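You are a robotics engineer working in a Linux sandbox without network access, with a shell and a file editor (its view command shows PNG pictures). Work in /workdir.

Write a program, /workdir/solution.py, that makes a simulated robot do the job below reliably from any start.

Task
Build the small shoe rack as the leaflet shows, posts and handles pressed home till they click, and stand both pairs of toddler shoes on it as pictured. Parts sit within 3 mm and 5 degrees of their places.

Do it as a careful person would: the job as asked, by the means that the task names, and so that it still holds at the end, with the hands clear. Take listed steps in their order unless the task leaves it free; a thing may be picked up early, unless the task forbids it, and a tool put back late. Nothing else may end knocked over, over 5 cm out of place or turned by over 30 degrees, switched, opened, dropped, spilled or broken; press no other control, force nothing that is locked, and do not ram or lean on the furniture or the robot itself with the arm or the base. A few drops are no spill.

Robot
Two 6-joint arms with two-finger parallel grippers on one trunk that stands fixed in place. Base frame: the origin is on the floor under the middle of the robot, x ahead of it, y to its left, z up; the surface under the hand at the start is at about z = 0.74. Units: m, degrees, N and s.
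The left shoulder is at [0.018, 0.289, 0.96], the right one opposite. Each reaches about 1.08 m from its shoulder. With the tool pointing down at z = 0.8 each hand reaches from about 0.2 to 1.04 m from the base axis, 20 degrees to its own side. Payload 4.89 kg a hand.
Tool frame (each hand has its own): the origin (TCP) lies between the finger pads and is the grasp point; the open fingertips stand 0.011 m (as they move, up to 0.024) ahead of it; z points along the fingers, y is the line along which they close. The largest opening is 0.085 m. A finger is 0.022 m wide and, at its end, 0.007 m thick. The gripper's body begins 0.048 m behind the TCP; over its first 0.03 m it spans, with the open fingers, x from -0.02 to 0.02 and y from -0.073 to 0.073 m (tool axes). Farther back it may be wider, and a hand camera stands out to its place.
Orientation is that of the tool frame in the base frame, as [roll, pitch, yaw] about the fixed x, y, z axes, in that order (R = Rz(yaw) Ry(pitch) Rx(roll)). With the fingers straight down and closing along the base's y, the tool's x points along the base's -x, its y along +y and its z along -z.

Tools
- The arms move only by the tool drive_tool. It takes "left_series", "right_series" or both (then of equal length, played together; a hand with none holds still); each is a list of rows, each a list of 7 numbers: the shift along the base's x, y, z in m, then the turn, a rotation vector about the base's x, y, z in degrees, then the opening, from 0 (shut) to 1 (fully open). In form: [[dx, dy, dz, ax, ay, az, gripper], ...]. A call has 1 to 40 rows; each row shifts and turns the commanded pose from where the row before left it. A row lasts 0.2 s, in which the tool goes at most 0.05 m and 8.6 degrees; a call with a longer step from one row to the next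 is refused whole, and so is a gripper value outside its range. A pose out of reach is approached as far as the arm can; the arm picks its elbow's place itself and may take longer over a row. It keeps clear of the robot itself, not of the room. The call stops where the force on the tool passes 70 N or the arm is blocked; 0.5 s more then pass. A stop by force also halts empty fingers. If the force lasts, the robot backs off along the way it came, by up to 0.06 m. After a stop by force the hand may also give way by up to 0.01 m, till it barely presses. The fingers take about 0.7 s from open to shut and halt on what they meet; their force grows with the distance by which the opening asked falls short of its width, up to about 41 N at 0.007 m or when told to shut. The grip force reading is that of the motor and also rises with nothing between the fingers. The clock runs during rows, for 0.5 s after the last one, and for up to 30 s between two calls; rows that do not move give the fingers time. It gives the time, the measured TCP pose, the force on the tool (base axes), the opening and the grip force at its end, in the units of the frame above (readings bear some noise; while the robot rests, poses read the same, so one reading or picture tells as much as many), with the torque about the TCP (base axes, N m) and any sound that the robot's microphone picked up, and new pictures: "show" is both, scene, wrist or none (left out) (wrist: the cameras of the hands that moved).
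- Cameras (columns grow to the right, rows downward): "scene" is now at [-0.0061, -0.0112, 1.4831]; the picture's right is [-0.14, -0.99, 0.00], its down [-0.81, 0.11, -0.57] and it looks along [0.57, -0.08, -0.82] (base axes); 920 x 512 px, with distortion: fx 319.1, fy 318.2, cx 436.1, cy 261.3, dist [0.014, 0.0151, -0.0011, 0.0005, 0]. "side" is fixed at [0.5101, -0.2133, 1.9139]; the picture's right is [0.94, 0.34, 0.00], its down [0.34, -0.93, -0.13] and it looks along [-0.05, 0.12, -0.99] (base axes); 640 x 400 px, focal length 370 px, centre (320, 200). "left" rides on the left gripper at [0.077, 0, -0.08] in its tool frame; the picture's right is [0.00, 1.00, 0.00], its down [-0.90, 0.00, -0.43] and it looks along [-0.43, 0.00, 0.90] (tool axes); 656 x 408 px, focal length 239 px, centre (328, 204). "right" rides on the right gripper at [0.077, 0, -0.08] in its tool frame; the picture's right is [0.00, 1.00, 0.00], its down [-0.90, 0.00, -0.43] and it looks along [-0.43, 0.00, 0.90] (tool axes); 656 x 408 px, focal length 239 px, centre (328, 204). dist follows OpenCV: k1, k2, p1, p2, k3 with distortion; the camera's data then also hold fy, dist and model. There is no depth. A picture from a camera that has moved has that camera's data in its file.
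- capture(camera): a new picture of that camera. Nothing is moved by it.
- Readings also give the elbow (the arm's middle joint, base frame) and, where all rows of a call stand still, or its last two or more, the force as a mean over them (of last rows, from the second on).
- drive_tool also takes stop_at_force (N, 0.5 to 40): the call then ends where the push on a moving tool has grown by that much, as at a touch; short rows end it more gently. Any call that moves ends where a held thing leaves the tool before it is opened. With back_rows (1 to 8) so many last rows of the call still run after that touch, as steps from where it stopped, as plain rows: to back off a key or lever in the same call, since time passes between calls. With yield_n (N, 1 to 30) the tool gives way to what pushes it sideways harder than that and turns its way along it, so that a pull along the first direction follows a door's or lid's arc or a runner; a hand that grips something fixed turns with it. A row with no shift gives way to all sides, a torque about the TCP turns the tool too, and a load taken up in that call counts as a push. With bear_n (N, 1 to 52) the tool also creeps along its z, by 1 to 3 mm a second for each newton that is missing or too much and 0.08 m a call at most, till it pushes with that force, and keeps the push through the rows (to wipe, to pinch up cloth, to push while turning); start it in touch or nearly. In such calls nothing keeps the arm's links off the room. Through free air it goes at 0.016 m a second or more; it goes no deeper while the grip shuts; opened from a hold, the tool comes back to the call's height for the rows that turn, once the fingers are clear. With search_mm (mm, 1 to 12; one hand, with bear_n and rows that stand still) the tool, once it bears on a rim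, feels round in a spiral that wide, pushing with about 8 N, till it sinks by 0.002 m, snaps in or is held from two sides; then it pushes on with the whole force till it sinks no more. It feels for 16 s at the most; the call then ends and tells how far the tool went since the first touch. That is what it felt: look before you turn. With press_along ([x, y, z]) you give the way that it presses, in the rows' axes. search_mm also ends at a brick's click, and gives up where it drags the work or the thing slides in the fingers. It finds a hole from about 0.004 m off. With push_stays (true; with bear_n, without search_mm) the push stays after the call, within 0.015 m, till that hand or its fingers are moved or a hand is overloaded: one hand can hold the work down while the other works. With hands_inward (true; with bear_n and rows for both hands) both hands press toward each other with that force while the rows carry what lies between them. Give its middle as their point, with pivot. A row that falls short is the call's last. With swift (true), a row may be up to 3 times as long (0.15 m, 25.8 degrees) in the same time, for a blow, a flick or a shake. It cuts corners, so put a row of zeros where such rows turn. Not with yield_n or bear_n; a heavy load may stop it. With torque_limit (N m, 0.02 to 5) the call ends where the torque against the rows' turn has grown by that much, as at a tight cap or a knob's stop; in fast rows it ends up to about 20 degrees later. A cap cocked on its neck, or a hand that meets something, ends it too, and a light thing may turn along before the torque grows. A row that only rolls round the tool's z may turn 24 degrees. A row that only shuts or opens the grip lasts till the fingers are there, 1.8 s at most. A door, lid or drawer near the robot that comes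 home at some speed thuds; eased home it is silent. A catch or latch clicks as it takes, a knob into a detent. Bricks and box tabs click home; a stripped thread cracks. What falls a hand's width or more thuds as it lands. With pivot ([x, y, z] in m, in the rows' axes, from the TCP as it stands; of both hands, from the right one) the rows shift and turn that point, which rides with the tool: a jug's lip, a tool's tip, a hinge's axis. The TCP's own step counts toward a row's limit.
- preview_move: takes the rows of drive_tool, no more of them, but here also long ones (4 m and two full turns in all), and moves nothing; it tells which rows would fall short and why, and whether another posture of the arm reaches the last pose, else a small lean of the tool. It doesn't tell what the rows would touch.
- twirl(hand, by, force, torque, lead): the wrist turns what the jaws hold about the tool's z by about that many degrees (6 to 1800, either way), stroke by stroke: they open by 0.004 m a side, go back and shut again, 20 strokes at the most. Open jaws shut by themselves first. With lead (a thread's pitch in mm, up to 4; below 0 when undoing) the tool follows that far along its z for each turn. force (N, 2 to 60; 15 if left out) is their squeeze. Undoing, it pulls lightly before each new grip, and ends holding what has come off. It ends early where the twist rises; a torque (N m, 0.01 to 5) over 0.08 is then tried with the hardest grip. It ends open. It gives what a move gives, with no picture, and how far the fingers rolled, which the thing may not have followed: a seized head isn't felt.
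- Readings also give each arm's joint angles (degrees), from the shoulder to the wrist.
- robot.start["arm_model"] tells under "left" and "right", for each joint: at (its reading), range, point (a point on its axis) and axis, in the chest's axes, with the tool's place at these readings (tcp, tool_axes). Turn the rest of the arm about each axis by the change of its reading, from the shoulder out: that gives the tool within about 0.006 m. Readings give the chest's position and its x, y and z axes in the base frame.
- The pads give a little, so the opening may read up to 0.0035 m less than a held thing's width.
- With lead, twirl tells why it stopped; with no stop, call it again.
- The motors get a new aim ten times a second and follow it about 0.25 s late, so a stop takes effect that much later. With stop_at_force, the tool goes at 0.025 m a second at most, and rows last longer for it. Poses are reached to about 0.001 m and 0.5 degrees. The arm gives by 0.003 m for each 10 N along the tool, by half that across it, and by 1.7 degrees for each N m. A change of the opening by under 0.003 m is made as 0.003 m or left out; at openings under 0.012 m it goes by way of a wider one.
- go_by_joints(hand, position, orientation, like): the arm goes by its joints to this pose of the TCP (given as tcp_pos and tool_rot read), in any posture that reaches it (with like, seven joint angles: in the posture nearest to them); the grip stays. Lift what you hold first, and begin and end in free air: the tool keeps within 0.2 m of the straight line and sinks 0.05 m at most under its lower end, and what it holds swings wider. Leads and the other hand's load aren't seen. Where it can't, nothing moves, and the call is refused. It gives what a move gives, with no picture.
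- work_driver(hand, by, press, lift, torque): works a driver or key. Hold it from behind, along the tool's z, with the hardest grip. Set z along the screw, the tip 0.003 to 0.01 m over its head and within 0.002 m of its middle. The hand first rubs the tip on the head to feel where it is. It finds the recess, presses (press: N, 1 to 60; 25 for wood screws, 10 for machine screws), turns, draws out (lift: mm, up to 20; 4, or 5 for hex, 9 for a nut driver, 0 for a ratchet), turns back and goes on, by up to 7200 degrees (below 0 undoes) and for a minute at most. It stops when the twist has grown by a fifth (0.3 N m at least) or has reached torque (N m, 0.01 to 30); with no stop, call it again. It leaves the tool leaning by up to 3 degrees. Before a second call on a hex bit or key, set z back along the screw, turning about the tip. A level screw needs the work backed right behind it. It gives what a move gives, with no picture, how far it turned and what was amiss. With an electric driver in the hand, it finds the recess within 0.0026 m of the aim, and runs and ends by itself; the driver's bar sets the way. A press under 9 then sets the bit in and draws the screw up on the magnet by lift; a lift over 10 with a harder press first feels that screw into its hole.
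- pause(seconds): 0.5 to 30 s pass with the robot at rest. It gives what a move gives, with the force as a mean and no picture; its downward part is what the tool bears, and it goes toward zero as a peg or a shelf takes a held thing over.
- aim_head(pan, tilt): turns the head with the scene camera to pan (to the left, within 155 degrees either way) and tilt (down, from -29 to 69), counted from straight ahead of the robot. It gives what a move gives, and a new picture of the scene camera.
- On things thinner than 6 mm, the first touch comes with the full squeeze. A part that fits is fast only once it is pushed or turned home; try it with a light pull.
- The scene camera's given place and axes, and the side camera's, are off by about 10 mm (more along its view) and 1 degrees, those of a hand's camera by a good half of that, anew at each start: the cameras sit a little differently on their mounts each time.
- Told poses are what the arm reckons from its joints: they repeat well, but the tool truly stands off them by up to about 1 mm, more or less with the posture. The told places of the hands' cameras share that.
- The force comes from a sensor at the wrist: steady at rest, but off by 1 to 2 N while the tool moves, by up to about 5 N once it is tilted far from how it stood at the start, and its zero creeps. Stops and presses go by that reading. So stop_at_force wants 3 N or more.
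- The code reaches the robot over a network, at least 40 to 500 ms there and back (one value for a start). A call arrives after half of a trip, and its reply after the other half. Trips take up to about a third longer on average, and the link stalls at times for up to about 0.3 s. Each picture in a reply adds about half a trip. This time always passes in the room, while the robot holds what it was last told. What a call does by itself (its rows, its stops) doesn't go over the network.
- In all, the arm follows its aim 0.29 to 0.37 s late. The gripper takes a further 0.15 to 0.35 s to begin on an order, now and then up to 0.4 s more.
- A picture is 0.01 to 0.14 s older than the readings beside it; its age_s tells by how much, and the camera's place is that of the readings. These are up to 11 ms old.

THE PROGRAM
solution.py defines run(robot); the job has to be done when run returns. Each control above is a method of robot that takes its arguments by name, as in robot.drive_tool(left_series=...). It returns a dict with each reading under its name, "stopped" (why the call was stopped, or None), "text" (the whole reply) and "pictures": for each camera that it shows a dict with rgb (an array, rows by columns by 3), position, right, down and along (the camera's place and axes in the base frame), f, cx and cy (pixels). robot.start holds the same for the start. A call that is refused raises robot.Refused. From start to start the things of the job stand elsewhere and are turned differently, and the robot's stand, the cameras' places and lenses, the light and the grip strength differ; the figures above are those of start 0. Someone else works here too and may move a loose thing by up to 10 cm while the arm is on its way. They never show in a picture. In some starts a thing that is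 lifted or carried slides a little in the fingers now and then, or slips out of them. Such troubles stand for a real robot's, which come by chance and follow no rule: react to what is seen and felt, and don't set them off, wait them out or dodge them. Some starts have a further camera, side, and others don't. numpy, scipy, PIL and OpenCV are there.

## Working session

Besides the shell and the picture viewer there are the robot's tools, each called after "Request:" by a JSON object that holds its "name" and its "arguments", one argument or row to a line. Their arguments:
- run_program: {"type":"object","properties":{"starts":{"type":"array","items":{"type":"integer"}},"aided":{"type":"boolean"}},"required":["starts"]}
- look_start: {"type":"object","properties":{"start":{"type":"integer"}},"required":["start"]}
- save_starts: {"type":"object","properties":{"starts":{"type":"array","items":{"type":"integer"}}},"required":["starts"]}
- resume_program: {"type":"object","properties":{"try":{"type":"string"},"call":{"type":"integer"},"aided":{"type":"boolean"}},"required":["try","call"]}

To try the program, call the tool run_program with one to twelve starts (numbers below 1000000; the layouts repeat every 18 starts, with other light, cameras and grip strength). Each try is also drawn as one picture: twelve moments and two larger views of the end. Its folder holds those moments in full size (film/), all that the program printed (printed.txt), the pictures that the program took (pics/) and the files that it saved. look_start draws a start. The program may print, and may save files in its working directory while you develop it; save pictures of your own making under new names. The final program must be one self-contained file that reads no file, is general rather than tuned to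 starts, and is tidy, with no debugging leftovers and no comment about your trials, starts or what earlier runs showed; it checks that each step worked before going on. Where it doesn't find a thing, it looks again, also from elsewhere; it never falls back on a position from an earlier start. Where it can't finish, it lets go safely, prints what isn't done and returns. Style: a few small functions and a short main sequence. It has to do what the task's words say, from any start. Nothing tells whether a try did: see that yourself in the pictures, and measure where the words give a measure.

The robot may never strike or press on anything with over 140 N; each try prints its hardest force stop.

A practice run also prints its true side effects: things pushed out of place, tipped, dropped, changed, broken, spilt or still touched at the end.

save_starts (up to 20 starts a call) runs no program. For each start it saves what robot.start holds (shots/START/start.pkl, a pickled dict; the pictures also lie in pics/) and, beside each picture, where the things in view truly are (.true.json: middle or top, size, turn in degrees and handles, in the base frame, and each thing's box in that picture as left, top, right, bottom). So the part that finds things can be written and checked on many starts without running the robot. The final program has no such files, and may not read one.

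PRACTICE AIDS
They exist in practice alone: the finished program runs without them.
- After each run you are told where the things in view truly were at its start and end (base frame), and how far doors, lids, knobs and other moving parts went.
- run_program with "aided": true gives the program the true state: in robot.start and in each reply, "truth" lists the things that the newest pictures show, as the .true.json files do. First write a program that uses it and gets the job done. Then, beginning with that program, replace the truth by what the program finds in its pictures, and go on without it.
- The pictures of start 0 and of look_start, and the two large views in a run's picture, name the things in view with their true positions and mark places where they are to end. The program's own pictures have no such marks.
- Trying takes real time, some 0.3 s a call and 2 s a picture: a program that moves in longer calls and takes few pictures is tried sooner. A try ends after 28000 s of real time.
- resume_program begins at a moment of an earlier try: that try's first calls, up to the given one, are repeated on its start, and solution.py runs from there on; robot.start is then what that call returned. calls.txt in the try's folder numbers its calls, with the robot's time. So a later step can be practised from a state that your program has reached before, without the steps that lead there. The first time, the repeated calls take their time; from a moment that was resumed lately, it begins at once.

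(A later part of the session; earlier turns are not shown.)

```bash
cd /workdir && cat src/a_shapes.py src/c_arm.py
```

```text
"""Builds the small shoe rack as its leaflet shows and stands both pairs of shoes on it.

Poses are 4 x 4 matrices in the base frame (m, degrees); shapes are given in mm. A part's own
frame has x along its length, y along the line on which the fingers close, and z up.
"""
from contextlib import suppress
from dataclasses import dataclass, replace
from functools import cache
from itertools import cycle, permutations, product

import cv2
import numpy as np
from numpy.linalg import inv, norm
from scipy.spatial import ConvexHull, KDTree
from scipy.spatial.transform import Rotation


# ---------------------------------------------------------------- frames

def frame(x=0, y=0, z=0, rx=0, ry=0, rz=0):
    T = np.eye(4)
    if rx or ry or rz:
        T[:3, :3] = Rotation.from_euler('xyz', [rx, ry, rz], degrees=True).as_matrix()
    T[:3, 3] = x, y, z
    return T


def mm(x=0, y=0, z=0, **turns):
    return frame(x / 1000, y / 1000, z / 1000, **turns)


def twist(shift, turn):
    T = frame(*shift)
    T[:3, :3] = Rotation.from_rotvec(turn, degrees=True).as_matrix()
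    return T


def turn_of(T):
    return Rotation.from_matrix(T[:3, :3]).as_rotvec(degrees=True)


def apply(T, points):
    return np.asarray(points) @ T[:3, :3].T + T[:3, 3]


def angle(a, b):
    return np.degrees(np.arctan2(norm(np.cross(a, b)), np.dot(a, b)))


def heading(T):
    return np.degrees(np.arctan2(T[1, 0], T[0, 0]))


def wrap(degrees):
    return (degrees + 180) % 360 - 180


def up(T, height):
    return frame(z=height) @ T


def back(T, distance):
    return T @ frame(z=-distance)


UP = np.array([0, 0, 1.0])
DOWN = frame(ry=180)


# ---------------------------------------------------------------- shapes

def dotted(a, b, spacing):
    return np.linspace(a, b, int(norm(a - b) / spacing) + 2)


class Piece:
    """A convex piece of one colour. A piece without a colour only hides what is behind it."""

    def __init__(self, colour, corners):
        self.colour, self.corners = colour, np.array(corners) / 1000
        hull = ConvexHull(self.corners)
        self.planes = np.unique(hull.equations.round(6), axis=0)
        skin = np.vstack([dotted(a, point, 0.003) for a, b, c in self.corners[hull.simplices]
                          for point in dotted(b, c, max(0.008, norm(b - c) / 8))])
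        self.skin = skin[np.unique((skin / 0.004).round(), axis=0, return_index=True)[1]]

    def moved(self, T):
        return Piece(self.colour, 1000 * apply(T, self.corners))

    def gap(self, points):
        """How far the nearest of the points stays outside; below 0 if one is inside."""
        return (points @ self.planes[:, :3].T + self.planes[:, 3]).max(1).min(initial=1)


class Shape:
    """Convex pieces. Coloured points within the telling ones are the marks by which it is found.
    `lit` says how far round its underside the outline can be seen, from 0 to 1."""

    def __init__(self, pieces, telling=None, soft=False, lit=0.15):
        self.pieces, self.soft, self.lit = pieces, soft, lit
        self.skin = np.vstack([piece.skin for piece in pieces])
        self.bounds = np.array(list(product(*zip(self.skin.min(0) - 0.001, self.skin.max(0) + 0.001))))
        self.middle = self.bounds.mean(0)
        marks = [(p.colour, point) for p in telling or pieces if p.colour
                 for point in p.skin + np.clip((p.corners.mean(0) - p.skin) / 2, -0.003, 0.003)]
        self.marks = marks[::len(marks) // 70 + 1]


class Thing:
    """A shape at a pose; the pose is None while the thing is lost."""

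    def __init__(self, shape, pose=None, kind=None):
        self.shape, self.pose, self.kind = shape, pose, kind
        self.socket = None   # its pose on the rack, while it is stuck there the wrong way up

    def skin(self):
        return apply(self.pose, self.shape.skin)

    def middle(self):
        return apply(self.pose, self.shape.middle)


def box(colour, xs, ys, zs):
    return Piece(colour, list(product(xs, ys, zs)))


def tube(colour, a, b, radius, chamfer=0):
    _, u, v = np.linalg.svd([np.subtract(b, a)])[2]
    turns = np.linspace(0, 2 * np.pi, 24, endpoint=False)[:, None]
    rim = 1.005 * (np.cos(turns) * u + np.sin(turns) * v)
    inward = np.subtract(b, a) * chamfer / norm(np.subtract(b, a))
    return Piece(colour, np.vstack([a + rim * (radius - chamfer), a + inward + rim * radius,
                                    b + rim * (radius - chamfer), b - inward + rim * radius]))


def tier_pieces():
    sockets = [tube('blue', (x, y, 0), (x, y, 34), 13.5) for x in (-60, 60) for y in (-165, 165)]
    beams = [box('blue', (-46.4, 46.4), (y - 12.8, y + 12.8), (9.3, 26.8)) for y in (-165, 165)]
    rods = [tube('white', (x, -156, 18.5), (x, 156, 18.5), 5.5) for x in range(-60, 61, 30)]
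    return sockets + beams + rods


def rail_pieces():
    """Two sockets and a rib under a beam; on it six teeth, two pegs and, toward +y, the wall."""
    sockets = [tube('blue', (x, 0, 0), (x, 0, 20), 13) for x in (-60, 60)]
    pegs = [tube('blue', (x, 0, 38), (x, 0, 45.5), 3) for x in (-45, 45)]
    teeth = [box('blue', np.clip((x - 8.3, x + 8.3), -73.5, 73.5), (-13, 7), (25, 37.5))
             for x in range(-75, 76, 30)]
    return sockets + pegs + teeth + [box('blue', (-46, 46), (-1.5, 1.5), (8, 21)),
                                     box('blue', (-73.5, 73.5), (-13, 13), (20.4, 25.3)),
                                     box('blue', (-73.5, 73.5), (6.7, 13), (25, 38.3))]


def handle_pieces():
    half = [(-61.7, 0, 8), (-61.7, 0, 27), (-59.7, 0, 34.5), (-54.2, 0, 40), (-46.7, 0, 42)]
    bow = half + [(-x, y, z) for x, y, z in half[::-1]]
    return [box('blue', (-73.5, 73.5), (-12.3, 12.3), (0, 8))] + [
        tube('white', a, b, 6) for a, b in zip(bow, bow[1:])]


# Cuts through a left shoe from heel to toe: x; the sole's bottom, top, left and right;
# the upper's left and right at half height; its top's x, z, left and right.
SHOE_CUTS = [(-67.1, 4.8, 16.8, 4.4, -4.2, 5.5, -6.2, -61.3, 52.2, 4.6, -3.9),
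             (-61.6, 3.7, 16.1, 13.8, -13.0, 13.7, -12.7, -58.7, 48.8, 12.5, -11.5),
             (-50.4, 2.0, 14.9, 19.0, -18.4, 18.1, -16.9, -47.4, 40.7, 17.3, -16.2),
             (-23.8, 3.3, 16.5, 20.8, -17.4, 19.0, -18.2, -24.1, 39.6, 17.4, -16.8),
             (-5.4, 3.9, 15.2, 23.2, -17.3, 20.4, -15.7, -1.4, 50.1, 12.8, -10.8),
             (12.6, 2.8, 13.1, 27.1, -22.5, 22.7, -18.7, 14.7, 45.5, 10.4, -9.0),
             (29.2, 2.6, 14.5, 28.9, -27.6, 22.8, -21.6, 30.3, 36.0, 9.5, -10.7),
             (43.7, 3.8, 14.5, 25.6, -27.2, 19.9, -21.8, 48.6, 32.1, 9.3, -8.0),
             (56.6, 5.8, 17.1, 18.0, -22.0, 12.8, -15.8, 60.8, 29.7, 3.0, -4.7),
             (66.7, 7.2, 19.0, 5.9, -8.1, 2.0, -8.9, 57.7, 24.6, 1.0, -6.0)]
SHOE_TONGUE = [(-22, 15, 66), (-24, 19, 38), (8, 18, 28), (30, 9, 32), (28, 8, 35), (0, 10, 53)]
SHOE_STRIPE = [(30, 7, 20), (30, 7, 37), (62, 7, 31), (67, 7, 21)]


def shoe_shape(colour, side):
    sole, upper, collar = [], [], []
    for x, z0, z1, left, right, mid_left, mid_right, top_x, z, top_left, top_right in SHOE_CUTS:
        x1 = x * 0.985
        sole.append([(x, y * side, h) for y in (left, right) for h in (z0, z1)])
        collar.append([(top_x, y * side, h) for y in (top_left, top_right) for h in (z, z + 5)])
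        upper.append([(x1, y * side, z1) for y in (left - 1, right + 1)] + collar[-1][::2] + [
            (0.7 * x1 + 0.3 * top_x, y * side, 0.45 * z1 + 0.55 * z) for y in (mid_left, mid_right)])
    pieces = [Piece(tint, a + b) for tint, cuts in (('white', sole), (colour, upper), (None, collar[:4]))
              for a, b in zip(cuts, cuts[1:])]
    pieces += [Piece(None, [(x, y * s, z) for x, y, z in trim for s in (-1, 1)])
               for trim in ([SHOE_TONGUE, SHOE_STRIPE] if colour == 'pink' else [SHOE_TONGUE])]
    return Shape(pieces, [box(colour, (12, 56), (-20, 20), (16, 26)), box(colour, (-62, 0), (-18, 18), (20, 24)),
                          box('white', (-18, 2), (-10, 10), (52, 58))], soft=True, lit=0.6)


@cache
def hand_shape(opening):
    """The gripper in its tool frame, open by so many mm: two pads, their links, body and camera."""
    gap, tip = opening / 2, 24 - 13 * (opening / 85) ** 2.5
    pad = [(x, gap + y, tip + z) for x in (-11, 11) for y, z in ((0, 0), (7, 0), (0, -38), (13, -38))]
    link = [(x, gap + y, tip + z) for x in (-13, 13) for y, z in ((4, -38), (15, -38), (32, -47))]
    link += [(x, y, -90) for x in (-20, 20) for y in (2, 68)]
    return Shape([Piece(None, np.multiply(corners, (1, s, 1))) for corners in (pad, link) for s in (-1, 1)] + [
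        box(None, (-20, 20), (-30, 30), (-75, -55)), box(None, (-43, 43), (-43, 43), (-250, -78)),
        box(None, (60, 105), (-25, 25), (-140, -85))])


# ---------------------------------------------------------------- the parts and their places

@dataclass(eq=False)
class Kind:
    name: str
    shape: Shape
    rests: list            # the ways in which it stands or lies
    twins: list            # the turns that leave it as it was
    grips: list            # tool poses in its frame, each with its width there
    spare: float           # how much wider than that the fingers open
    leans: tuple = ()      # tilts from which it falls upright
    clicks: bool = False   # it is pressed home
    shoe: str = ''         # the colour of its pair


def grips(width, x, y, z, shifts=(0,), pitches=(0,), rolls=(0,), short=0):
    return [(mm(x + shift, y, z, rx=roll) @ frame(ry=pitch) @ mm(z=short, rz=turn) @ DOWN, width / 1000)
            for shift, pitch, roll, turn in product(shifts, pitches, rolls, (0, 180))]


def turns(rx=(0,), ry=(0,), rz=(0,)):
    return [frame(rz=c) @ frame(rx=a, ry=b) for a, b, c in product(rx, ry, rz)]


def shoe_kind(colour, side):
    return Kind(f'{"left" if side > 0 else "right"} {colour} shoe', shoe_shape(colour, side),
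                turns(rx=(0, 102, -102)), turns(),
                grips(38, -18, 2 * side, 41, pitches=(0, 12, -12, 25, -25))
                + grips(38, 25, 0, 20, rolls=(90, -90), short=12), 0.022, (25, 30, 36), shoe=colour)


TIER = Shape(tier_pieces())
RING = Shape([tube(None, (0, 0, 0), (0, 0, 12), 14.5)])
STANDS = Shape([box(None, (x - 8, x + 8), (-21, 21), (0, 9)) for x in (-105, 105)])
LEAFLET = Shape([box('white', (115, 200), (-350, 350), (-10, 200))])
HELD_POST = Shape([tube('white', (-64, 0, 0), (62.5, 0, 0), 8, 1.3)], lit=1)   # its bright end looks longer
POST = Kind('post', Shape([tube('white', (-62.5, 0, 0), (62.5, 0, 0), 8, 1.3)]),
            turns(ry=(-90, 0)), turns(rx=range(0, 360, 30)),
            grips(16, 55.5, 0, 0, pitches=(90,))[:1] + grips(16, 45, 0, 0, pitches=(45, 30, 60))
            + grips(16, -42, 0, 0, pitches=(-30, -40), short=19)
            + grips(16, 0, 0, 0, (0, 25, -25, 50, -50), short=16), 0.02, clicks=True)
RAIL = Kind('end rail', Shape(rail_pieces()), turns(rx=(0, 90, -90)), turns(),
            grips(26, 0, 0, 36, (0, 30, -30), (0, 20, -20))
            + grips(30, 0, 0, 23, (15, -15), rolls=(90, -90), short=16), 0.018, (16, 20, 24))
ROD = Kind('rod', Shape([tube('white', (-171, 0, 0), (171, 0, 0), 5.5, 0.8)]),
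           turns(), turns(rx=(0, 9, -9, 18, -18, 30, -30), rz=(0, 180)),
           grips(11, 0, 0, 14, (0, 35, -35, 70, -70, 105, -105, 135, -135)), 0.017)
HANDLE = Kind('handle', Shape(handle_pieces()), turns(rx=(0, 102.2)), turns(rz=(0, 180)),
              grips(12, 0, 0, 47, (0, 25, -25), (0, 20, -20))
              + grips(12, 0, 0, 42, (0, 25, -25), rolls=(95, 82)), 0.015, (20, 25, 30, 36), clicks=True)
SHOES = [shoe_kind(colour, side) for colour in ('pink', 'teal') for side in (1, -1)]

# The leaflet's steps: each part's pose in the frame of the rack, whose long side runs along y.
PLACES = ([(POST, mm(x, y, 74.5, ry=-90)) for y in (165, -165) for x in (60, -60)]
          + [(RAIL, mm(0, -165, 117, rz=180)), (RAIL, mm(0, 165, 117))]
          + [(ROD, mm(x, 0, 148, rz=90)) for x in (60, 30, 0, -30, -60)]
          + [(HANDLE, mm(0, y, 155.3)) for y in (-165, 165)]
          + [(shoe, mm(1.2, y, 153.5)) for shoe, y in zip(SHOES, (107.7, 41.5, -41.5, -107.7))])


# ---------------------------------------------------------------- arms

class Mishap(Exception):
    """A step went wrong; it is worth another try."""


class Arm:
    def __init__(self, robot, name):
        self.robot, self.name, self.side = robot, name, 1 if name == 'left' else -1
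        self.shoulder = np.add(robot.start['arm_model'][name]['point'][0], robot.start['chest position'])
        self.camera, self.opening, self.heard = Camera(), 0.085, ''
        self.read(robot.start)

    def read(self, reply):
        self.pose = frame(*reply[self.name + '_tcp_pos'], *reply[self.name + '_tool_rot'])
        self.width = max(reply[self.name + '_width'], 0)
        self.heard += ''.join(line for line in reply['text'].splitlines() if line.startswith('heard'))

    def wrist(self, T):
        """The arm's heading and its three wrist joints, which stand out sideways from the hand."""
        joint = apply(T, (0, 0, -0.242))
        x, y, _ = joint - self.shoulder
        bearing = np.arctan2(y, x) + self.side * np.arcsin(min(0.134 / np.hypot(x, y), 1))
        across = np.array([-np.sin(bearing), np.cos(bearing), 0])
        link = np.cross(across, T[:3, 2])
        bend = joint + 0.1 * link / (norm(link) + 1e-9)
        return np.degrees(bearing), np.array([joint, bend, bend + 0.134 * self.side * across])

    def stretch(self, T):
        return norm(self.wrist(T)[1][2] - self.shoulder)

    def off_trunk(self, joints):
        """How far the wrist stays from the deck that the arms stand on, and from the head's mast."""
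        ahead, _, above = (joints - self.shoulder).T
        return min(np.hypot(np.maximum(ahead - 0.1, 0), np.maximum(above + 0.163, 0)).min() - 0.085, ahead.min())

    def coordinates(self, T):
        """Position, lean and yaw of a tool pose; the yaw is counted so that the wrist can follow."""
        axis = np.cross(-UP, T[:3, 2])
        lean = axis / (norm(axis) + 1e-12) * angle(-UP, T[:3, 2])
        yaw, bearing = turn_of(twist(0 * UP, -lean) @ T @ DOWN)[2], self.wrist(T)[0]
        return np.r_[T[:3, 3], lean, bearing + wrap(yaw - bearing)]

    def strain(self, T):
        """How awkward a tool pose is for the arm; infinite if it can't be taken."""
        lean = angle(-UP, T[:3, 2])
        if lean > 76 or not 0.2 < (stretch := self.stretch(T)) < 0.775:
            return np.inf
        yaw, (bearing, joints) = self.coordinates(T)[6], self.wrist(T)
        folded = angle(joints[2] - joints[1], T[:3, 2]) < 46   # so that the fingers would meet the wrist
        if folded or abs(yaw - bearing) + lean > 168:
            return np.inf
        return lean / 20 + abs(yaw) / 180 + 20 * max(stretch - 0.73, 0)

    def within_reach(self, T):
        while self.stretch(T) > 0.785:
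            way = (self.shoulder - T[:3, 3]) * (1, 1, 0)
            T = frame(*0.005 * way / norm(way)) @ T
        return T

    def between(self, start, goal, pace):
        """The poses of the rows from one pose to another, both included."""
        a, b = self.coordinates(start), self.coordinates(goal)
        count = max(norm((b - a)[:3]) / 0.048, (norm((b - a)[3:6]) + abs(b - a)[6]) / 8.4) / pace
        return [twist(c[:3], c[3:6]) @ frame(rz=c[6]) @ DOWN for c in np.linspace(a, b, int(count) + 2)]

    def drive(self, rows, **options):
        rows = np.c_[rows, np.full(len(rows), self.opening / 0.085)].tolist()
        for i in range(0, len(rows), 40):
            reply = self.robot.drive_tool(**{self.name + '_series': rows[i:i + 40]}, **options)
            self.read(reply)
            if reply['stopped'] and ('left the tool' in reply['stopped'] or not options):
                raise Mishap(reply['stopped'])
            if reply['stopped']:
                return

    def move(self, *goals, pace=1, **options):
        """Goes through the poses and comes to rest at each."""
        rows = []
        for start, goal in zip([self.pose, *goals], goals):
            poses = self.between(start, goal, pace)
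            rows += [[*(b - a)[:3, 3], *turn_of(b @ inv(a))] for a, b in zip(poses, poses[1:])] + [STILL]
        self.drive(rows + [STILL], **options)

    def feel(self, *goals, force=4):
        """Goes slowly toward the poses, the first of which is near, and stops at a touch."""
        if norm((goals[0] - self.pose)[:3, 3]) > 0.03 or norm(turn_of(goals[0] @ inv(self.pose))) > 20:
            raise Mishap(f'the {self.name} arm fell short')
        self.move(*goals, pace=0.1, stop_at_force=force)

    def grip(self, opening):
        self.opening = opening
        self.drive([STILL])

    def holds(self):
        return self.opening == 0 and self.width > 0.005

    def look(self):
        picture = self.robot.capture(camera=self.name)['pictures'][self.name]
        return View(picture, self.camera, Thing(hand_shape(round(1000 * self.width)), self.pose))


STILL = [0] * 6
```

```bash
cd /workdir && cat src/b_vision.py
```

```text
# ---------------------------------------------------------------- pictures

class Camera:
    """What is learnt about a hand's camera: how it sits on its mount, and its colour balance."""

    def __init__(self):
        self.pose, self.grey = np.eye(4), None


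class View:
    """One picture of a hand's camera."""

    def __init__(self, picture, camera, hand):
        self.camera, self.hand = camera, hand
        self.told = frame(*picture['position'])
        self.told[:3, :3] = Rotation.from_matrix(
            np.c_[picture['right'], picture['down'], picture['along']]).as_matrix()
        self.lens = np.array([[picture['f'], 0, picture['cx'] - 0.5],
                              [0, picture['f'], picture['cy'] - 0.5], [0, 0, 1]])
        self.rgb = picture['rgb'].astype(np.float32)
        self.size = self.rgb.shape[1::-1]
        if camera.grey is None:
            camera.grey = mat_colour(self.rgb)
        r, g, b = (self.rgb / camera.grey).transpose(2, 0, 1)
        self.tint = dict(blue=b - r, white=np.minimum(r, b), pink=(r + b) / 2 - g, teal=g - r)
        total, least = (r + g + b) / 3 + 0.1, np.minimum(np.minimum(r, g), b)
        ground = cv2.medianBlur(np.clip(100 * least, 90, 160).astype(np.uint8), 71) / np.float32(100)
        self.likeness = {colour: np.clip(value, -1, 1) for colour, value in dict(
            blue=np.minimum(b - r - 0.35 * total, 2 * (b - 1.15 * g)) / total * 6,
            white=np.minimum(least / ground - 1.22, 3 * (least / total - 0.72)) * 5,
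            pink=np.minimum(r - g - 0.15 * total, 2 * (b - g)) / total * 10,
            teal=np.minimum(g - r - 0.3 * total, 2 * (1.2 * g - b)) / total * 6,
            wood=np.minimum(r - b - 0.3 * total, 3 * (g - b)) / total * 8).items()}
        for colour in ('pink', 'teal'):
            self.likeness[colour] = cv2.morphologyEx(
                cv2.medianBlur(self.likeness[colour], 3), cv2.MORPH_CLOSE, np.ones((19, 19)))

    @property
    def pose(self):
        return self.told @ self.camera.pose

    def project(self, points):
        """The pixels and the depths of points."""
        q = apply(inv(self.pose), points)
        return (q @ self.lens.T)[:, :2] / np.maximum(q[:, 2:], 1e-3), q[:, 2]

    def cast(self, things, pixels):
        """The depth and the colour of what the models put at these pixels."""
        rays = np.c_[pixels, np.ones(len(pixels))] @ inv(self.lens).T @ self.pose[:3, :3].T
        depth, colour = np.full(len(rays), np.inf), np.full(len(rays), '', object)

        def within(corners):
            spots = self.project(apply(thing.pose, corners))[0]
            return np.flatnonzero(((pixels >= spots.min(0)) & (pixels <= spots.max(0))).all(1))

        for thing in [self.hand, *things]:
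            eye, ways = apply(inv(thing.pose), self.pose[:3, 3]), rays @ thing.pose[:3, :3]
            for piece in thing.shape.pieces if len(within(thing.shape.bounds)) else []:
                i = within(piece.corners)
                slope = ways[i] @ piece.planes[:, :3].T + 1e-12
                reach = -(piece.planes[:, :3] @ eye + piece.planes[:, 3]) / slope
                entry = np.where(slope < 0, reach, 0).max(1)
                hit = (entry > 0) & (entry < np.minimum(np.where(slope > 0, reach, np.inf).min(1), depth[i]))
                depth[i[hit]], colour[i[hit]] = entry[hit], piece.colour
        return depth, colour

    def clues(self, things):
        """For each colour, the pixels' votes for a further thing of that colour, and their weights.
        Where a known thing is, only a colour that it doesn't have can count."""
        covered = {colour: np.zeros(self.size[::-1], np.uint8) for colour in [None, *self.likeness]}
        for thing in [self.hand, *things]:
            for piece in thing.shape.pieces:
                spots, depth = self.project(apply(thing.pose, piece.corners))
                if depth.min() > 0.001:
                    cv2.fillConvexPoly(covered[piece.colour], cv2.convexHull(spots.round().astype(np.int32)), 1)
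        free, clues = cv2.dilate(sum(covered.values()), np.ones((3, 3))) == 0, {}
        for colour, likeness in self.likeness.items():
            weight = free | (likeness > 0) & (cv2.dilate(covered[colour] + covered[None], np.ones((7, 7))) == 0)
            clues[colour] = np.dstack([likeness * weight, weight])
        return clues

    def flatten(self, image, grid, size):
        """An image of this view, laid onto the plane whose cells `grid` takes to the base frame."""
        to_pixels = self.lens @ (inv(self.pose) @ grid)[:3, [0, 1, 3]]
        return cv2.warpPerspective(image, to_pixels, size, flags=cv2.INTER_LINEAR | cv2.WARP_INVERSE_MAP)

    def outline(self, thing, others, step=4):
        """Visible points on the border of each colour of a thing, with their outward normals."""
        points, normals, colours = [np.zeros((0, 3))], [np.zeros((0, 2))], []
        for piece in thing.shape.pieces:
            corners = apply(thing.pose, piece.corners)
            spots, depth = self.project(corners)
            if piece.colour and depth.min() > 0.01:
                a = cv2.convexHull(spots.astype(np.float32), returnPoints=False)[:, 0]
                b = np.roll(a, -1)
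                sides = spots[b] - spots[a]
                way = np.r_[0, np.cumsum(norm(sides, axis=1))]
                e, f = np.divmod(np.interp(np.arange(step / 2, way[-1], step), way, range(len(way))), 1)
                e = e.astype(int)
                f = (f * depth[a[e]] / (f * depth[a[e]] + (1 - f) * depth[b[e]]))[:, None]
                points.append(corners[a[e]] * (1 - f) + corners[b[e]] * f)
                normals.append(sides[e, ::-1] * (1, -1) / np.diff(way)[e, None])
                colours += [piece.colour] * len(e)
        points, normals, colours = np.vstack(points), np.vstack(normals), np.array(colours, object)
        pixels, depth = self.project(points)
        probes = np.vstack([pixels + offset * normals for offset in (-1, 0.3, 3)])
        there, hue = (a.reshape(3, -1) for a in self.cast([thing, *others], probes))
        seen = (hue[0] == colours) & (hue[1:] != colours).all(0) & np.not_equal(hue[2], None)
        seen &= (there[1] > depth) & (there[2] > depth - 0.003)
        seen &= ((pixels > 4) & (pixels < np.subtract(self.size, 5))).all(1)
        return points[seen], normals[seen], colours[seen]

    def edges(self, thing, others, reach):
        """Outline points, how far (px) the picture's edge lies outside each (nan where there
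        is none within reach), and how that changes per metre that the point moves.
        What fades into shadow is left out: the undersides, and all between the fingers."""
        points, normals, colours = self.outline(thing, others)
        pixels, depth = self.project(points)
        offsets = np.arange(-reach - 2, reach + 2.1, 0.5)
        profile = np.zeros((len(points), len(offsets)))
        for colour, aside in product(set(colours), (-1, 0, 1)):
            i = colours == colour
            line = (pixels + aside * normals[:, ::-1] * (-1, 1))[i, None] + offsets[:, None] * normals[i, None]
            profile[i] += cv2.remap(self.tint[colour], line.astype(np.float32), None, cv2.INTER_LINEAR,
                                    borderMode=cv2.BORDER_REPLICATE) / 3
        fall, offsets = profile[:, :-4] - profile[:, 4:], offsets[3:-3]
        a, b, c = fall[:, :-2], fall[:, 1:-1], fall[:, 2:]
        peaks = np.where((b >= a) & (b >= c) & (b > 0.09), b * np.exp(-0.5 * (offsets / reach) ** 2), 0)
        best = np.arange(len(points)), peaks.argmax(1)
        miss = offsets[best[1]] + (0.25 * (a - c) / np.minimum(a - 2 * b + c, -1e-6))[best]
        miss[peaks[best] == 0] = np.nan
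        slant = ((pixels - self.lens[:2, 2]) * normals).sum(1)
        pulls = np.c_[normals * self.lens[0, 0], -slant] / depth[:, None] @ self.pose[:3, :3].T
        lit = pulls[:, 2] > -thing.shape.lit * norm(pulls, axis=1)
        lit &= (abs(apply(inv(self.hand.pose), points)) > (0.015, 0.025, 0.024)).any(1)
        return points[lit], miss[lit], pulls[lit]


def mat_colour(rgb):
    """The commonest dull colour in a picture of the whole work."""
    pixels = cv2.blur(rgb, (5, 5))[:rgb.shape[0] // 2].reshape(-1, 3)
    pixels = pixels[np.ptp(pixels, axis=1) < 0.35 * pixels.max(1)]
    colour = np.median(pixels, axis=0)
    for _ in range(10):
        colour = pixels[norm(pixels - colour, axis=1) < 0.25 * norm(colour)].mean(0)
    return colour


def leverage(about, points, pulls):
    """Pixels gained per mm and per degree of a small move in the frame `about`."""
    points, pulls = apply(inv(about), points), pulls @ about[:3, :3]
    return np.c_[pulls / 1000, np.radians(np.cross(points, pulls))]


def adjust(rows, misses, play, drift, reach):
    """A robust least squares step, with each unknown held near its first value within its play."""
    found = ~np.isnan(misses)
    rows, misses, step = rows[found], misses[found], np.zeros(len(play))
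    hold = 1 / np.square(play)
    for scale in (reach / 2, reach / 4, reach / 5, reach / 5):
        weighted = rows.T / (1 + ((misses - rows @ step) / scale) ** 2) / 4
        step = np.linalg.solve(weighted @ rows + np.diag(hold), weighted @ misses - hold * drift)
    return step


def refine(views, thing, others, play, reaches=(6, 4, 2.5), about=None):
    """Moves a thing's model onto the edges in the pictures. `play` says how far (mm, degrees)
    it is likely to be off along and about the axes of the frame `about`."""
    about = frame(*thing.middle()) if about is None else about
    drift = np.zeros(6)
    for reach in reaches:
        points, misses, pulls = map(np.concatenate, zip(*(view.edges(thing, others, reach) for view in views)))
        step = adjust(leverage(about, points, pulls), misses, play, drift, reach)
        moved = about @ twist(step[:3] / 1000, step[3:])
        thing.pose, about, drift = moved @ inv(about) @ thing.pose, moved, drift + step


def support(views, thing, others, tolerance=None):
    """The share of a thing's outline that lies on an edge; each picture may be a little off as a whole."""
    left = []
    for view in views:
        _, misses, pulls = view.edges(thing, others, 3)
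        rows = pulls @ view.pose[:3, :2] / 1000
        left += list(misses - rows @ adjust(rows, misses, (1, 1), 0, 4))
    return np.sum(np.abs(left) < (tolerance or (1.9 if thing.shape.soft else 1.5))) / (len(left) + 5)


def clash(thing, others):
    """How deep a thing reaches into the others."""
    return -min([0] + [piece.gap(skin) for other in others for skin in [apply(inv(other.pose), thing.skin())]
                       for piece in other.shape.pieces])


def settle(views, thing, others):
    """Fits a thing as it rests or, where that is clearly better, tilted; gives its support."""
    if thing.shape.soft:
        refine(views, thing, others, (10, 10, 2, 4, 4, 10), (10, 8, 6, 4, 3, 2.5))
    else:
        refine(views, thing, others, (10, 10, 0.05, 0.05, 0.05, 10))
    score, tilted = support(views, thing, others), Thing(thing.shape, thing.pose)
    if thing.kind and 0.3 < score < 0.9:
        refine(views, tilted, others, (10, 10, 6, 8, 8, 10), (8, 6, 4, 3, 2.5))
        better = support(views, tilted, others)
        if better > score + 0.08 and clash(tilted, others) < clash(thing, others) + 0.001:
            thing.pose, score = tilted.pose, better
    return score


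def calibrate(views, tier):
    """Finds how the cameras sit on the hands, and the tier, from many views of the tier."""
    cameras = list({id(view.camera): view.camera for view in views}.values())
    play = np.r_[20, 20, 10, 0.01, 0.01, 3, np.tile([6, 6, 6, 0.7, 0.7, 0.7], len(cameras))]
    drift, ends = np.zeros(len(play)), Shape([piece for piece in TIER.pieces if piece.colour == 'blue'])
    for reach in (14, 12, 9, 6, 4, 3, 2.5):
        tier.shape, rows, misses = ends if reach > 5 else TIER, [], []
        for view in views:
            points, miss, pulls = view.edges(tier, [], reach)
            own = -leverage(view.pose, points, pulls)
            rows.append(np.hstack([leverage(tier.pose, points, pulls)]
                                  + [own * (camera is view.camera) for camera in cameras]))
            misses.append(miss)
        step = adjust(np.vstack(rows), np.concatenate(misses), play, drift, reach)
        drift += step
        for item, part in zip([tier, *cameras], step.reshape(-1, 6)):
            item.pose = item.pose @ twist(part[:3] / 1000, part[3:])


CELL, RIM = 0.004, 50


def guesses(clues, shape, rests, corner, size):
    """The few poses at which the shape's marks get the most votes from the views' clues.
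    It is tried in each rest and heading on a level grid of `size` cells that begins at `corner`."""
    colours, marks = zip(*shape.marks)

    @cache
    def layer(colour, level):
        grid = frame(*corner + CELL * np.array([-RIM, -RIM, level])) @ np.diag([CELL, CELL, 1, 1])
        votes = sum(view.flatten(clue[colour], grid, np.add(size, 2 * RIM)) for view, clue in clues.items())
        return (votes[..., 0] - 0.15) / (votes[..., 1] + 0.5)

    def peaks(pose):
        pose[:2, 3] -= apply(pose, shape.middle)[:2]
        cells = (apply(pose, marks) / CELL).round().astype(int) + (RIM, RIM, 0)
        scores = sum(layer(colour, k)[j:j + size[1], i:i + size[0]] for colour, (i, j, k) in zip(colours, cells))
        for _ in range(4):
            _, score, _, cell = cv2.minMaxLoc(scores)
            cv2.circle(scores, cell, 8, -len(marks), -1)
            yield score / len(marks), frame(*corner + CELL * np.r_[cell, 0]) @ pose

    found = []
    for rest in rests:
        steps = int(np.ptp(apply(rest, marks)[:, :2], axis=0).max() / 0.024) * 10 + 1
        tried = [peak for yaw in np.linspace(0, 360, steps, endpoint=False) for peak in peaks(frame(rz=yaw) @ rest)]
        for _ in range(5):
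            found += sorted(tried, key=lambda guess: -guess[0])[:1]
            tried = [guess for guess in tried if misfit(guess[1], found[-1][1], shape) > 0.025]
    found.sort(key=lambda guess: -guess[0])
    return [pose for score, pose in found[:12 + len(rests) // 2] if score > max(found[0][0] - 0.35, -0.2)]


def misfit(a, b, shape):
    """How far a corner of the shape's bounds moves, at the most, between two poses."""
    return norm(apply(a, shape.bounds) - apply(b, shape.bounds), axis=1).max()


def lying(shape, turn, level):
    """The pose of a shape that is turned so and rests on this level."""
    return up(turn, level - apply(turn, shape.skin)[:, 2].min())


def filling(clues, thing):
    """The mean vote, from -1 to 1, for those of a thing's marks that it doesn't hide itself."""
    colours, marks = zip(*thing.shape.marks)
    votes = np.array([-0.15, 0.5]) * len(marks)
    for view, clue in clues.items():
        pixels = view.project(apply(thing.pose, marks))[0].round().astype(int)
        for (u, v), colour, shown in zip(pixels, colours, view.cast([thing], pixels)[1]):
            if colour == shown and 0 <= u < view.size[0] and 0 <= v < view.size[1]:
                votes += clue[colour][v, u]
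    return votes[0] / votes[1]
```

```bash
cd /workdir && cat src/d_bench.py
```

```text
# ---------------------------------------------------------------- what is on the table

class Failure(Exception):
    """The job can't go on."""


@dataclass
class Move:
    """One way of carrying or pushing a part: the tool's poses are given in the part's frame."""
    cost: float
    arm: Arm
    number: int               # which of the part's grips it uses
    take: np.ndarray
    opening: float
    width: float              # 0 for a push
    grip: np.ndarray
    goal: np.ndarray = None   # the part's pose when it is let go
    rest: np.ndarray = None   # where it comes to rest, if this is only a stop on its way


class Bench:
    """The arms, and all that is known of the things before them."""

    def __init__(self, robot):
        self.arms = [Arm(robot, 'left'), Arm(robot, 'right')]
        self.arm = self.arms[1]
        self.rack = Thing(TIER)
        self.parts = [Thing(kind.shape, kind=kind) for kind, _ in PLACES]
        self.shoes = []                     # those that stand on the rack
        self.holders = []                   # the rings and stands that parts came in
        self.failed = []                    # the grips that went wrong in the present step
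        self.brush = 0                      # how far things may be brushed aside, where nothing else helps
        self.origin = np.array([0.5, 0, 0.75])   # the tier's first place; till it is seen, a near one
        self.area, self.wall, self.shifts = None, np.inf, cycle((0, 0.03, -0.03))

    def others(self, *but):
        things = [self.rack, *self.parts, *self.shoes, *self.holders]
        return [thing for thing in things if thing.pose is not None and thing not in but]

    def obstacles(self, *but):
        return np.vstack([thing.skin() for thing in self.others(*but)])

    def tick_off(self, part, place):
        self.parts.remove(part)
        if part.kind.shoe:
            self.shoes.append(part)
        else:
            self.rack.shape = Shape(self.rack.shape.pieces + [p.moved(place) for p in part.shape.pieces])

    def berth(self, side):
        """Where the hand on this side waits while the other one works."""
        return frame(0.3, min(0.42, self.wall - 0.25) if side > 0 else -0.55, 1.25) @ DOWN


def room(bench, arm, T, pieces, obstacles):
    """The least gap between pieces that ride on the tool, or the wrist, and the things around."""
    near = apply(inv(T), obstacles)
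    near = near[(abs(near[:, 1]) < 0.1) & (abs(near[:, 0]) < 0.26) & (near[:, 2] < 0.14)]
    corners, joints = apply(T, np.vstack([piece.corners for piece in pieces])), arm.wrist(T)[1]
    return min(*(piece.gap(near) for piece in pieces), bench.wall - corners[:, 1].max(),
               corners[:, 2].min() - bench.origin[2] + 0.004, joints[:, 2].min() - bench.origin[2] - 0.07,
               bench.wall - joints[:, 1].max() - 0.07, arm.off_trunk(joints),
               min(norm(obstacles[::5] - joint, axis=1).min() for joint in joints) - 0.06)


def allowed(bench, T):
    """A tool pose drawn in to the arm's reach, and lowered till the wrist clears the wall shelf."""
    T = bench.arm.within_reach(T)
    joints = bench.arm.wrist(T)[1] - bench.origin
    return up(T, min(0.564 - max(joints @ (0.5, 0, 1)), 0))


def load(arm, part, in_hand):
    """The pieces that ride on the tool: the hand, and a box round the part that it holds."""
    return hand_shape(round(1000 * arm.width)).pieces + (
        [Piece(None, 1000 * apply(in_hand, part.shape.bounds))] if part else [])


def use(bench, arm):
    if arm is not bench.arm:
        park(bench)
        bench.arm = arm
    return arm


def park(bench):
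    arm = bench.arm
    arm.opening = 0.085
    top = allowed(bench, up(arm.pose, 1.1 - arm.pose[2, 3]))
    arm.move(top if top[2, 3] > arm.pose[2, 3] else arm.pose, bench.berth(arm.side))


def travel(bench, goal, part=None, via=()):
    """Rises just enough to pass over all things, goes across and comes down to the goal."""
    arm, path, obstacles = bench.arm, [], bench.obstacles(part)
    pieces = load(arm, part, part and inv(arm.pose) @ part.pose)
    pieces += hand_shape(round(1000 * arm.opening)).pieces[:4]
    stops = [arm.pose, *via, goal]
    for a, b in zip(stops, stops[1:]):
        for z in max(a[2, 3], b[2, 3]) + np.arange(0, 0.3, 0.012):
            leg = [allowed(bench, up(T, z - T[2, 3])) for T in (a, b)]
            if all(room(bench, arm, T, pieces, obstacles) > 0.012 for T in arm.between(*leg, 0.4)) or z > 1.12:
                break
        path += leg
    path = [b for a, b in zip([arm.pose, *path], [*path, allowed(bench, goal)]) if not np.allclose(a, b, atol=1e-4)]
    carry(arm, part, lambda: arm.move(*path))


def carry(arm, part, motion):
    """Runs a motion of the arm, and keeps the pose of the part that it holds up to date."""
    in_hand = part and inv(arm.pose) @ part.pose
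    try:
        motion()
    finally:
        if part:
            part.pose = arm.pose @ in_hand if arm.holds() else None
    if part and not arm.holds():
        raise Mishap(f'the {part.kind.name} slipped out')


def look_at(bench, thing, yaw=0):
    """A picture from above, with the whole thing in it."""
    skin, arm = thing.skin(), bench.arm
    length = np.ptp(apply(frame(rz=-yaw), skin)[:, 0])
    x, y, _ = thing.middle()
    T = frame(x, y, skin[:, 2].max() + max(0.11, 0.85 * length), rz=yaw) @ frame(x=-0.015) @ DOWN
    T[1, 3] -= max(arm.wrist(T)[1][:, 1].max() + 0.085 - bench.wall, 0)
    travel(bench, T)
    return arm.look()


# ---------------------------------------------------------------- finding things

SEEN = 0.6


def confirm(bench, views, thing):
    """Corrects a thing's pose from the pictures, and tells whether it is still about there."""
    if thing.socket is not None:
        confirm(bench, views, bench.rack)
        thing.pose = bench.rack.pose @ thing.socket
        return True
    trial = Thing(thing.shape, thing.pose, thing.kind)
    found = settle(views, trial, bench.others(thing)) > SEEN
    if found:
        thing.pose = trial.pose
    return found


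def ways_to_rest(kind):
    """How a part may be found: as it is laid out, toppled, on things, on the top tier, or leaning."""
    laid_out = [(rest, 0.0075 * (kind is ROD)) for rest in kind.rests[:2 if kind is HANDLE else 1]]
    slopes = turns(ry=np.arange(0, 72, 1.1 / np.ptp(kind.shape.bounds))[1:])
    leaning = [(slope @ rest, 0) for slope, rest in product(slopes, kind.rests) if abs(rest[2, 0]) < 0.5]
    level = [product(kind.rests, levels) for levels in ([0], [0.012, 0.024, 0.036], [0.1535])]
    return [[lying(kind.shape, *way) for way in ways] for ways in (laid_out, *level, leaning)]


def nudged(thing):
    """Poses a little off that of a thing: a rod's along its length, others' turned about the middle."""
    if thing.kind is ROD:
        return [thing.pose @ mm(x=shift) for shift in (-24, -9, 9, 24)]
    middle = frame(*thing.shape.middle)
    return [thing.pose @ middle @ twist(0 * UP, sign * turn) @ inv(middle)
            for sign, turn in product((1, -1), np.diag([14, 8, 10]))]


def search(bench, views, lost, stages, least):
    """Finds one of some lost parts that look alike; the earlier stages' rests are preferred."""
    kind, others, best = lost[0].kind, bench.others(), (0, 0, None)
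    clues = {view: view.clues(others + [Thing(LEAFLET, frame(*bench.origin))]) for view in views}

    def better(kind, pose, margin):
        trial = Thing(kind.shape, pose, kind)
        score, fill = settle(views, trial, others), filling(clues, trial)
        return (score + fill / 4, score, trial) if fill > 0.2 and score + fill / 4 > best[0] + margin else best

    for rests in stages:
        earlier, poses = best, guesses(clues, kind.shape, rests, bench.origin - (0.34, 0.6, 0), (114, 308))
        for alike, pose in product({part.kind: 0 for part in lost}, poses):
            best = better(alike, pose, 0.02 * (best is earlier))
    start = None
    while best[2] is not start and (best[1] < 0.85 or kind is ROD):
        start = best[2]
        for pose in nudged(start):
            best = better(start.kind, pose, 0.005 if kind is ROD else 0.02)
    if best[1] > least:
        next(part for part in lost if part.kind is best[2].kind).pose = best[2].pose
    return best[1] > least


def search_all(bench, views):
    """Finds first the lost parts that are plain to see as they are laid out, then the others."""
    groups = [ROD], [RAIL], [HANDLE], SHOES[:2], SHOES[2:], [POST]
    for (stages, least), alike in product(((1, 0.8), (None, 0.65)), groups):
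        while lost := [part for part in bench.parts if part.kind in alike and part.pose is None]:
            if not search(bench, views, lost, ways_to_rest(alike[0])[:stages], least):
                break
    for colour in ('pink', 'teal'):
        tell_apart(bench, views, [part for part in bench.parts if part.kind.shoe == colour])


def tell_apart(bench, views, pair):
    """Makes sure that the two shoes of a pair aren't taken for each other."""
    others, best = bench.others(*pair), 0
    for poses in permutations([shoe.pose for shoe in pair]):
        trials = [Thing(shoe.shape, pose, shoe.kind) for shoe, pose in zip(pair, poses)]
        score = sum(settle(views, trial, others) + support(views, trial, others, tolerance=1)
                    for trial in trials if trial.pose is not None)
        if score > best:
            best, fitted = score, trials
    for shoe, trial in zip(pair, fitted if best else []):
        shoe.pose = trial.pose


def find_rack(bench, views, corner, size):
    best = SEEN
    for pose in guesses({view: view.clues([]) for view in views}, bench.rack.shape, turns(), corner, size):
        trial = Thing(bench.rack.shape, pose)
        if abs(heading(pose)) < 90 and (score := settle(views, trial, [])) > best:
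            bench.rack.pose, best = trial.pose, score
    return best > SEEN


def find_wall(bench, view):
    """The wall begins where the table's wooden top ends on the left."""
    bench.origin = bench.rack.pose[:3, 3].copy()
    grid = frame(*bench.origin - (0.12, 0, 0.012)) @ np.diag([CELL, CELL, 1, 1])
    wooden = view.flatten(view.likeness['wood'], grid, (20, 230)).mean(1) > 0.3
    bench.wall = bench.origin[1] + CELL * np.flatnonzero(wooden).max(initial=0)
    return wooden.any()


def look_around(bench):
    """Pictures of the whole table, from somewhat other places than the last time."""
    shift, views = next(bench.shifts), []
    for arm in sorted(bench.arms, key=lambda arm: arm is not bench.arm):
        use(bench, arm).opening = 0.085
        for x, y, z in ((-0.16, 0.1, 0.3), (-0.03, 0.2, 0.34), (-0.13, 0.36, 0.3)):
            x, y, z = bench.origin + (x + shift, arm.side * (y - 2 * shift), z)
            travel(bench, frame(x, min(y, bench.wall - 0.24), z) @ DOWN)
            views.append(arm.look())
    return views


def survey(bench, views=(), suspect=None):
    """Checks all that was known and searches for all that is lost, looking again while any is."""
    views = [*views, *look_around(bench)]
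    if not confirm(bench, views, bench.rack):
        find_rack(bench, views, bench.origin - (0.2, 0.2, 0), (80, 100))
    doubtful = {part: part.pose for part in bench.parts
                if part.pose is not None
                and (part is suspect and part.socket is None or not confirm(bench, views, part))}
    for part in doubtful:
        part.pose = None
    search_all(bench, views)
    for _ in range(2):
        if any(part.pose is None for part in bench.parts):
            views += look_around(bench)
            search_all(bench, views)
    for part, last_seen in doubtful.items():
        part.pose = last_seen if part.pose is None else part.pose


def find_tier(bench):
    """Takes an overview, from elsewhere if need be; finds the tier and the wall beside the table."""
    arm = use(bench, bench.arms[0])
    for x, y in ((0.48, 0.1), (0.42, 0.2), (0.5, 0)):
        arm.move(frame(x, y, 1.15) @ DOWN)
        view = arm.look()
        if find_rack(bench, [view], np.array([0.3, -0.4, 0.745]), (150, 200)) and find_wall(bench, view):
            return view
    raise Failure("the rack's bottom tier can't be seen")


def learn_cameras(bench):
    """Looks at the tier from all sides with both hands; gives the overview if all pictures agree."""
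    for arm in bench.arms:
        arm.camera = Camera()
    views = [find_tier(bench)]
    for arm in bench.arms:
        use(bench, arm)
        for yaw, lean, distance in ((0, 0, 0.36), (-85, 28, 0.3), (0, 30, 0.3), (85, 28, 0.3)):
            aim = frame(*bench.origin, rz=yaw * arm.side) @ frame(ry=-lean - 11.5) @ frame(z=distance + 0.03, ry=11.5)
            travel(bench, aim @ DOWN @ frame(-0.077, 0, 0.08))
            views.append(arm.look())
    calibrate(views, bench.rack)
    return views[0] if min(support([view], bench.rack, []) for view in views) > SEEN else None


def get_to_know(bench):
    """Finds the tier, learns on it how the cameras sit, and finds the parts and their holders."""
    overview = learn_cameras(bench) or learn_cameras(bench)
    if not overview:
        raise Failure("the cameras don't agree on where the tier is")
    find_wall(bench, overview)
    survey(bench, [overview])
    low, high = np.percentile(bench.obstacles()[:, :2], (3, 99), axis=0)
    bench.area = low, high - (0, 0.08)
    for part, (kind, shape) in product(bench.parts, ((POST, RING), (ROD, STANDS))):
        if part.kind is kind and part.pose is not None:
            bench.holders.append(Thing(shape, frame(*part.middle()[:2], bench.origin[2], rz=heading(part.pose))))


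# ---------------------------------------------------------------- choosing a grip

APPROACH, HOVER = 0.05, 0.035


def is_flat(T):
    return T[2, 2] > -0.5


def fingers_height(bench, T, opening):
    """How far the fingertips stay above the table."""
    pads = hand_shape(round(1000 * opening)).pieces[:2]
    return min(apply(T, pad.corners)[:, 2].min() for pad in pads) - bench.origin[2]


def release(bench, T, width):
    """The opening at which a part is let go. Flat fingers give it room to swing upright."""
    return min(width + (np.clip(2 * fingers_height(bench, T, width), 0.006, 0.018) if is_flat(T) else 0.01), 0.085)


def withdrawn(T):
    """Where the hand draws back to: along the fingers or, so that flat ones drag nothing, level."""
    away = back(T, APPROACH)
    return up(away, T[2, 3] - away[2, 3]) if is_flat(T) else away


def awkwardness(bench, arm, T, opening, obstacles, least=-0.003):
    """The cost of having the hand at a pose and drawing it back from there; infinite if it can't."""
    cost = arm.strain(T)
    if cost == np.inf or apply(T, (0, 0, -0.2))[0] > bench.origin[0] + 0.13:
        return np.inf
    joints = np.vstack([T[:3, 3], arm.wrist(T)[1]])
    if norm(joints[:, :2] - bench.berth(-arm.side)[:2, 3], axis=1).min() < 0.2:
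        return np.inf
    hand = hand_shape(round(1000 * opening)).pieces
    gap = min(room(bench, arm, pose, hand, obstacles) for pose in (T, withdrawn(T)))
    crossing = max(0, *-arm.side * joints[:, 1] - 0.25)
    return cost + 20 * crossing + 300 * max(0.004 - gap, 0) if gap > least else np.inf


def ways_to_take(bench, part, pose):
    """For each arm and grip, the easiest way of taking the part as it lies at this pose."""
    kind, obstacles, moves = part.kind, bench.obstacles(part), []
    leans = [mm(z=30, rx=a) @ mm(z=-30) for a in ((0, 10, -10, 20, -20) if kind.shoe else (0,))]
    least = -bench.brush - 0.003 * part.shape.soft
    for arm, (number, (grip, width)) in product(bench.arms, enumerate(kind.grips)):
        ways = []
        for twin, lean, narrow in product(kind.twins, leans, (0, 0.6)):
            T, opening = pose @ twin @ lean @ grip, width + kind.spare * (1 - narrow)
            if not is_flat(T) and ((sunk := -fingers_height(bench, T, width)) < 0 or abs(T[2, 1]) < 0.2):
                short = max(sunk, 0) / -T[2, 2]
                cost = awkwardness(bench, arm, back(T, short), opening, obstacles, least)
                cost += 15 * abs(grip[0, 3] - kind.grips[0][0][0, 3]) + 0.3 * (arm is not bench.arm)
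                cost += narrow + bench.failed.count((arm, number))
                take = back(twin @ lean @ grip, short)
                ways.append(Move(cost, arm, number, take, opening, width, back(grip, short)))
        moves += sorted(ways, key=lambda move: move.cost)[:1]
    return [move for move in moves if move.cost < np.inf]


def ways_to_put(bench, part, takes, goal, obstacles):
    """The moves that bring a part to a goal, the easiest first."""
    moves = []
    for move, twin in product(takes, part.kind.twins):
        T = goal @ twin @ move.grip
        if T[2, 2] < 0:
            cost = awkwardness(bench, move.arm, T, release(bench, T, move.width), obstacles)
            moves.append(replace(move, cost=move.cost + cost, goal=goal @ twin))
    return sorted((move for move in moves if move.cost < np.inf), key=lambda move: move.cost)


def free_spots(bench, part, rest, obstacles):
    """For each heading, a few spots on the table with room all round the part, with their costs."""
    tree, (low, high), spots = KDTree(obstacles[:, :2]), bench.area, []
    for yaw in range(0, 360, 45):
        outline, found = apply(frame(rz=yaw) @ rest, part.shape.skin[::5])[:, :2], []
        for xy in product(*map(np.arange, low - outline.min(0), high - outline.max(0), (0.015, 0.025))):
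            gap = min(tree.query(outline + xy, distance_upper_bound=0.04)[0].min(), 0.04)
            if gap > 0.012:
                found.append((2 * norm(xy - part.middle()[:2]) - 40 * gap, frame(*xy, bench.origin[2], rz=yaw)))
        for _ in range(5):
            spots += sorted(found, key=lambda spot: spot[0])[:1]
            found = [spot for spot in found if norm(spot[1] - spots[-1][1]) > 0.06]
    return spots


def ways_aside(bench, part, pose, rest, leans=()):
    """Moves to free spots, where the part is let go in that rest, or leaning so that it falls into it."""
    obstacles, takes = bench.obstacles(part), ways_to_take(bench, part, pose)
    spots = free_spots(bench, part, rest, obstacles) if takes else []
    for rolls in [(0,)] + [(a, -a) for a in leans]:
        moves = []
        for (cost, spot), roll in product(spots, rolls):
            leaning, resting = (spot @ lying(part.shape, frame(rx=a) @ rest, 0) for a in (roll, 0))
            moves += [replace(move, cost=move.cost + cost, rest=resting)
                      for move in ways_to_put(bench, part, takes, leaning, obstacles)[:1]]
        yield from sorted(moves, key=lambda move: move.cost)


def direct_move(bench, part, pose, goal):
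    moves = ways_to_put(bench, part, ways_to_take(bench, part, pose), goal, bench.obstacles(part))
    return moves[0] if moves else None


def detour(bench, part, pose, goal):
    """A move that sets the part upright where it can be taken for its goal."""
    moves = ways_aside(bench, part, pose, frame(), part.kind.leans)
    return next((move for move in moves if direct_move(bench, part, move.rest, goal)), None)


def longer_detour(bench, part, pose, goal):
    """A move that only turns a toppled part, so that it can then be set upright."""
    rest = max(part.kind.rests, key=lambda rest: rest[2, :3] @ pose[2, :3])
    moves = {round(heading(move.rest)): move for move in list(ways_aside(bench, part, pose, rest))[::-1]}
    return next((move for move in moves.values() if detour(bench, part, move.rest, goal)), None)


def overhang(bench, thing):
    """How far a thing reaches out of the area in which the parts were laid out."""
    (low, high), outline = bench.area, thing.skin()[:, :2]
    return max(0, (low - outline).max(), (outline - high).max())


def ways_to_push(bench, part, pose, way):
    """Moves that push a part from its end with the shut fingertips, level and ever farther that way."""
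    others = bench.others(*bench.parts if bench.brush else [part])
    obstacles, skin = bench.obstacles(part), apply(pose, part.shape.skin)
    line, pads = frame(*skin.mean(0)[:2], skin[:, 2].min() + 0.003, rz=way), Shape(hand_shape(0).pieces[:2])
    moves = []
    for arm, roll, yaw in product(bench.arms, (0, 20, -20, 40, -40), (0, 90, 180, 270)):
        turn = frame(rx=roll) @ frame(z=0.024, rz=yaw) @ DOWN
        reach = apply(inv(line), skin)[:, 0].min() - apply(turn, pads.skin)[:, 0].max()
        take, grip = (inv(pose) @ line @ frame(x) @ lying(pads, turn, 0) for x in (reach - 0.006, reach))
        moves.append(Move(awkwardness(bench, arm, pose @ take, 0, obstacles, 0), arm, -1, take, 0, 0, grip))
    for distance in np.arange(0.015, 0.11, 0.015):
        moved = Thing(part.shape, line @ frame(distance) @ inv(line) @ pose)
        if any(harm(moved) > harm(part) + 0.002
               for harm in (lambda thing: clash(thing, others), lambda thing: overhang(bench, thing))):
            return
        for move in moves:
            move.cost = max(move.cost, awkwardness(bench, move.arm, moved.pose @ move.grip, 0, obstacles, 0))
        moves = sorted((move for move in moves if move.cost < np.inf), key=lambda move: move.cost)
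        yield from (replace(move, rest=moved.pose) for move in moves[:1])


def push_free(bench, part, pose, goal):
    """The push that leaves a hemmed-in part where it is easiest to take."""
    def ease(move):
        return move.cost + min((take.cost for take in ways_to_take(bench, part, move.rest)), default=np.inf)

    moves = [move for turn in (0, 180) for move in ways_to_push(bench, part, pose, heading(pose) + turn)]
    return next((move for move in sorted(moves, key=ease) if abs(pose[2, 0]) < 0.4
                 and any(plan(bench, part, move.rest, goal) for plan in (direct_move, detour))), None)


def choose(bench, kind, goal):
    """A part of this kind and its move: first one that lies on the rack, then by the simplest way."""
    parts = [part for part in bench.parts if part.kind is kind and part.pose is not None]
    parts.sort(key=lambda part: norm(part.middle() - goal[:3, 3]))
    in_the_way = [part for part in parts
                  if (abs(apply(inv(bench.rack.pose), part.skin())[:, :2]) < (0.07, 0.17)).all(1).any()]
    for some, bench.brush in product((in_the_way, [p for p in parts if p not in in_the_way]), (0, 0.003)):
        for plan, part in product((direct_move, detour, longer_detour, push_free), some):
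            if move := plan(bench, part, part.pose, goal):
                return part, move
    raise Mishap(f'no {kind.name} is ' + ('within grasp' if parts else 'to be seen'))
```

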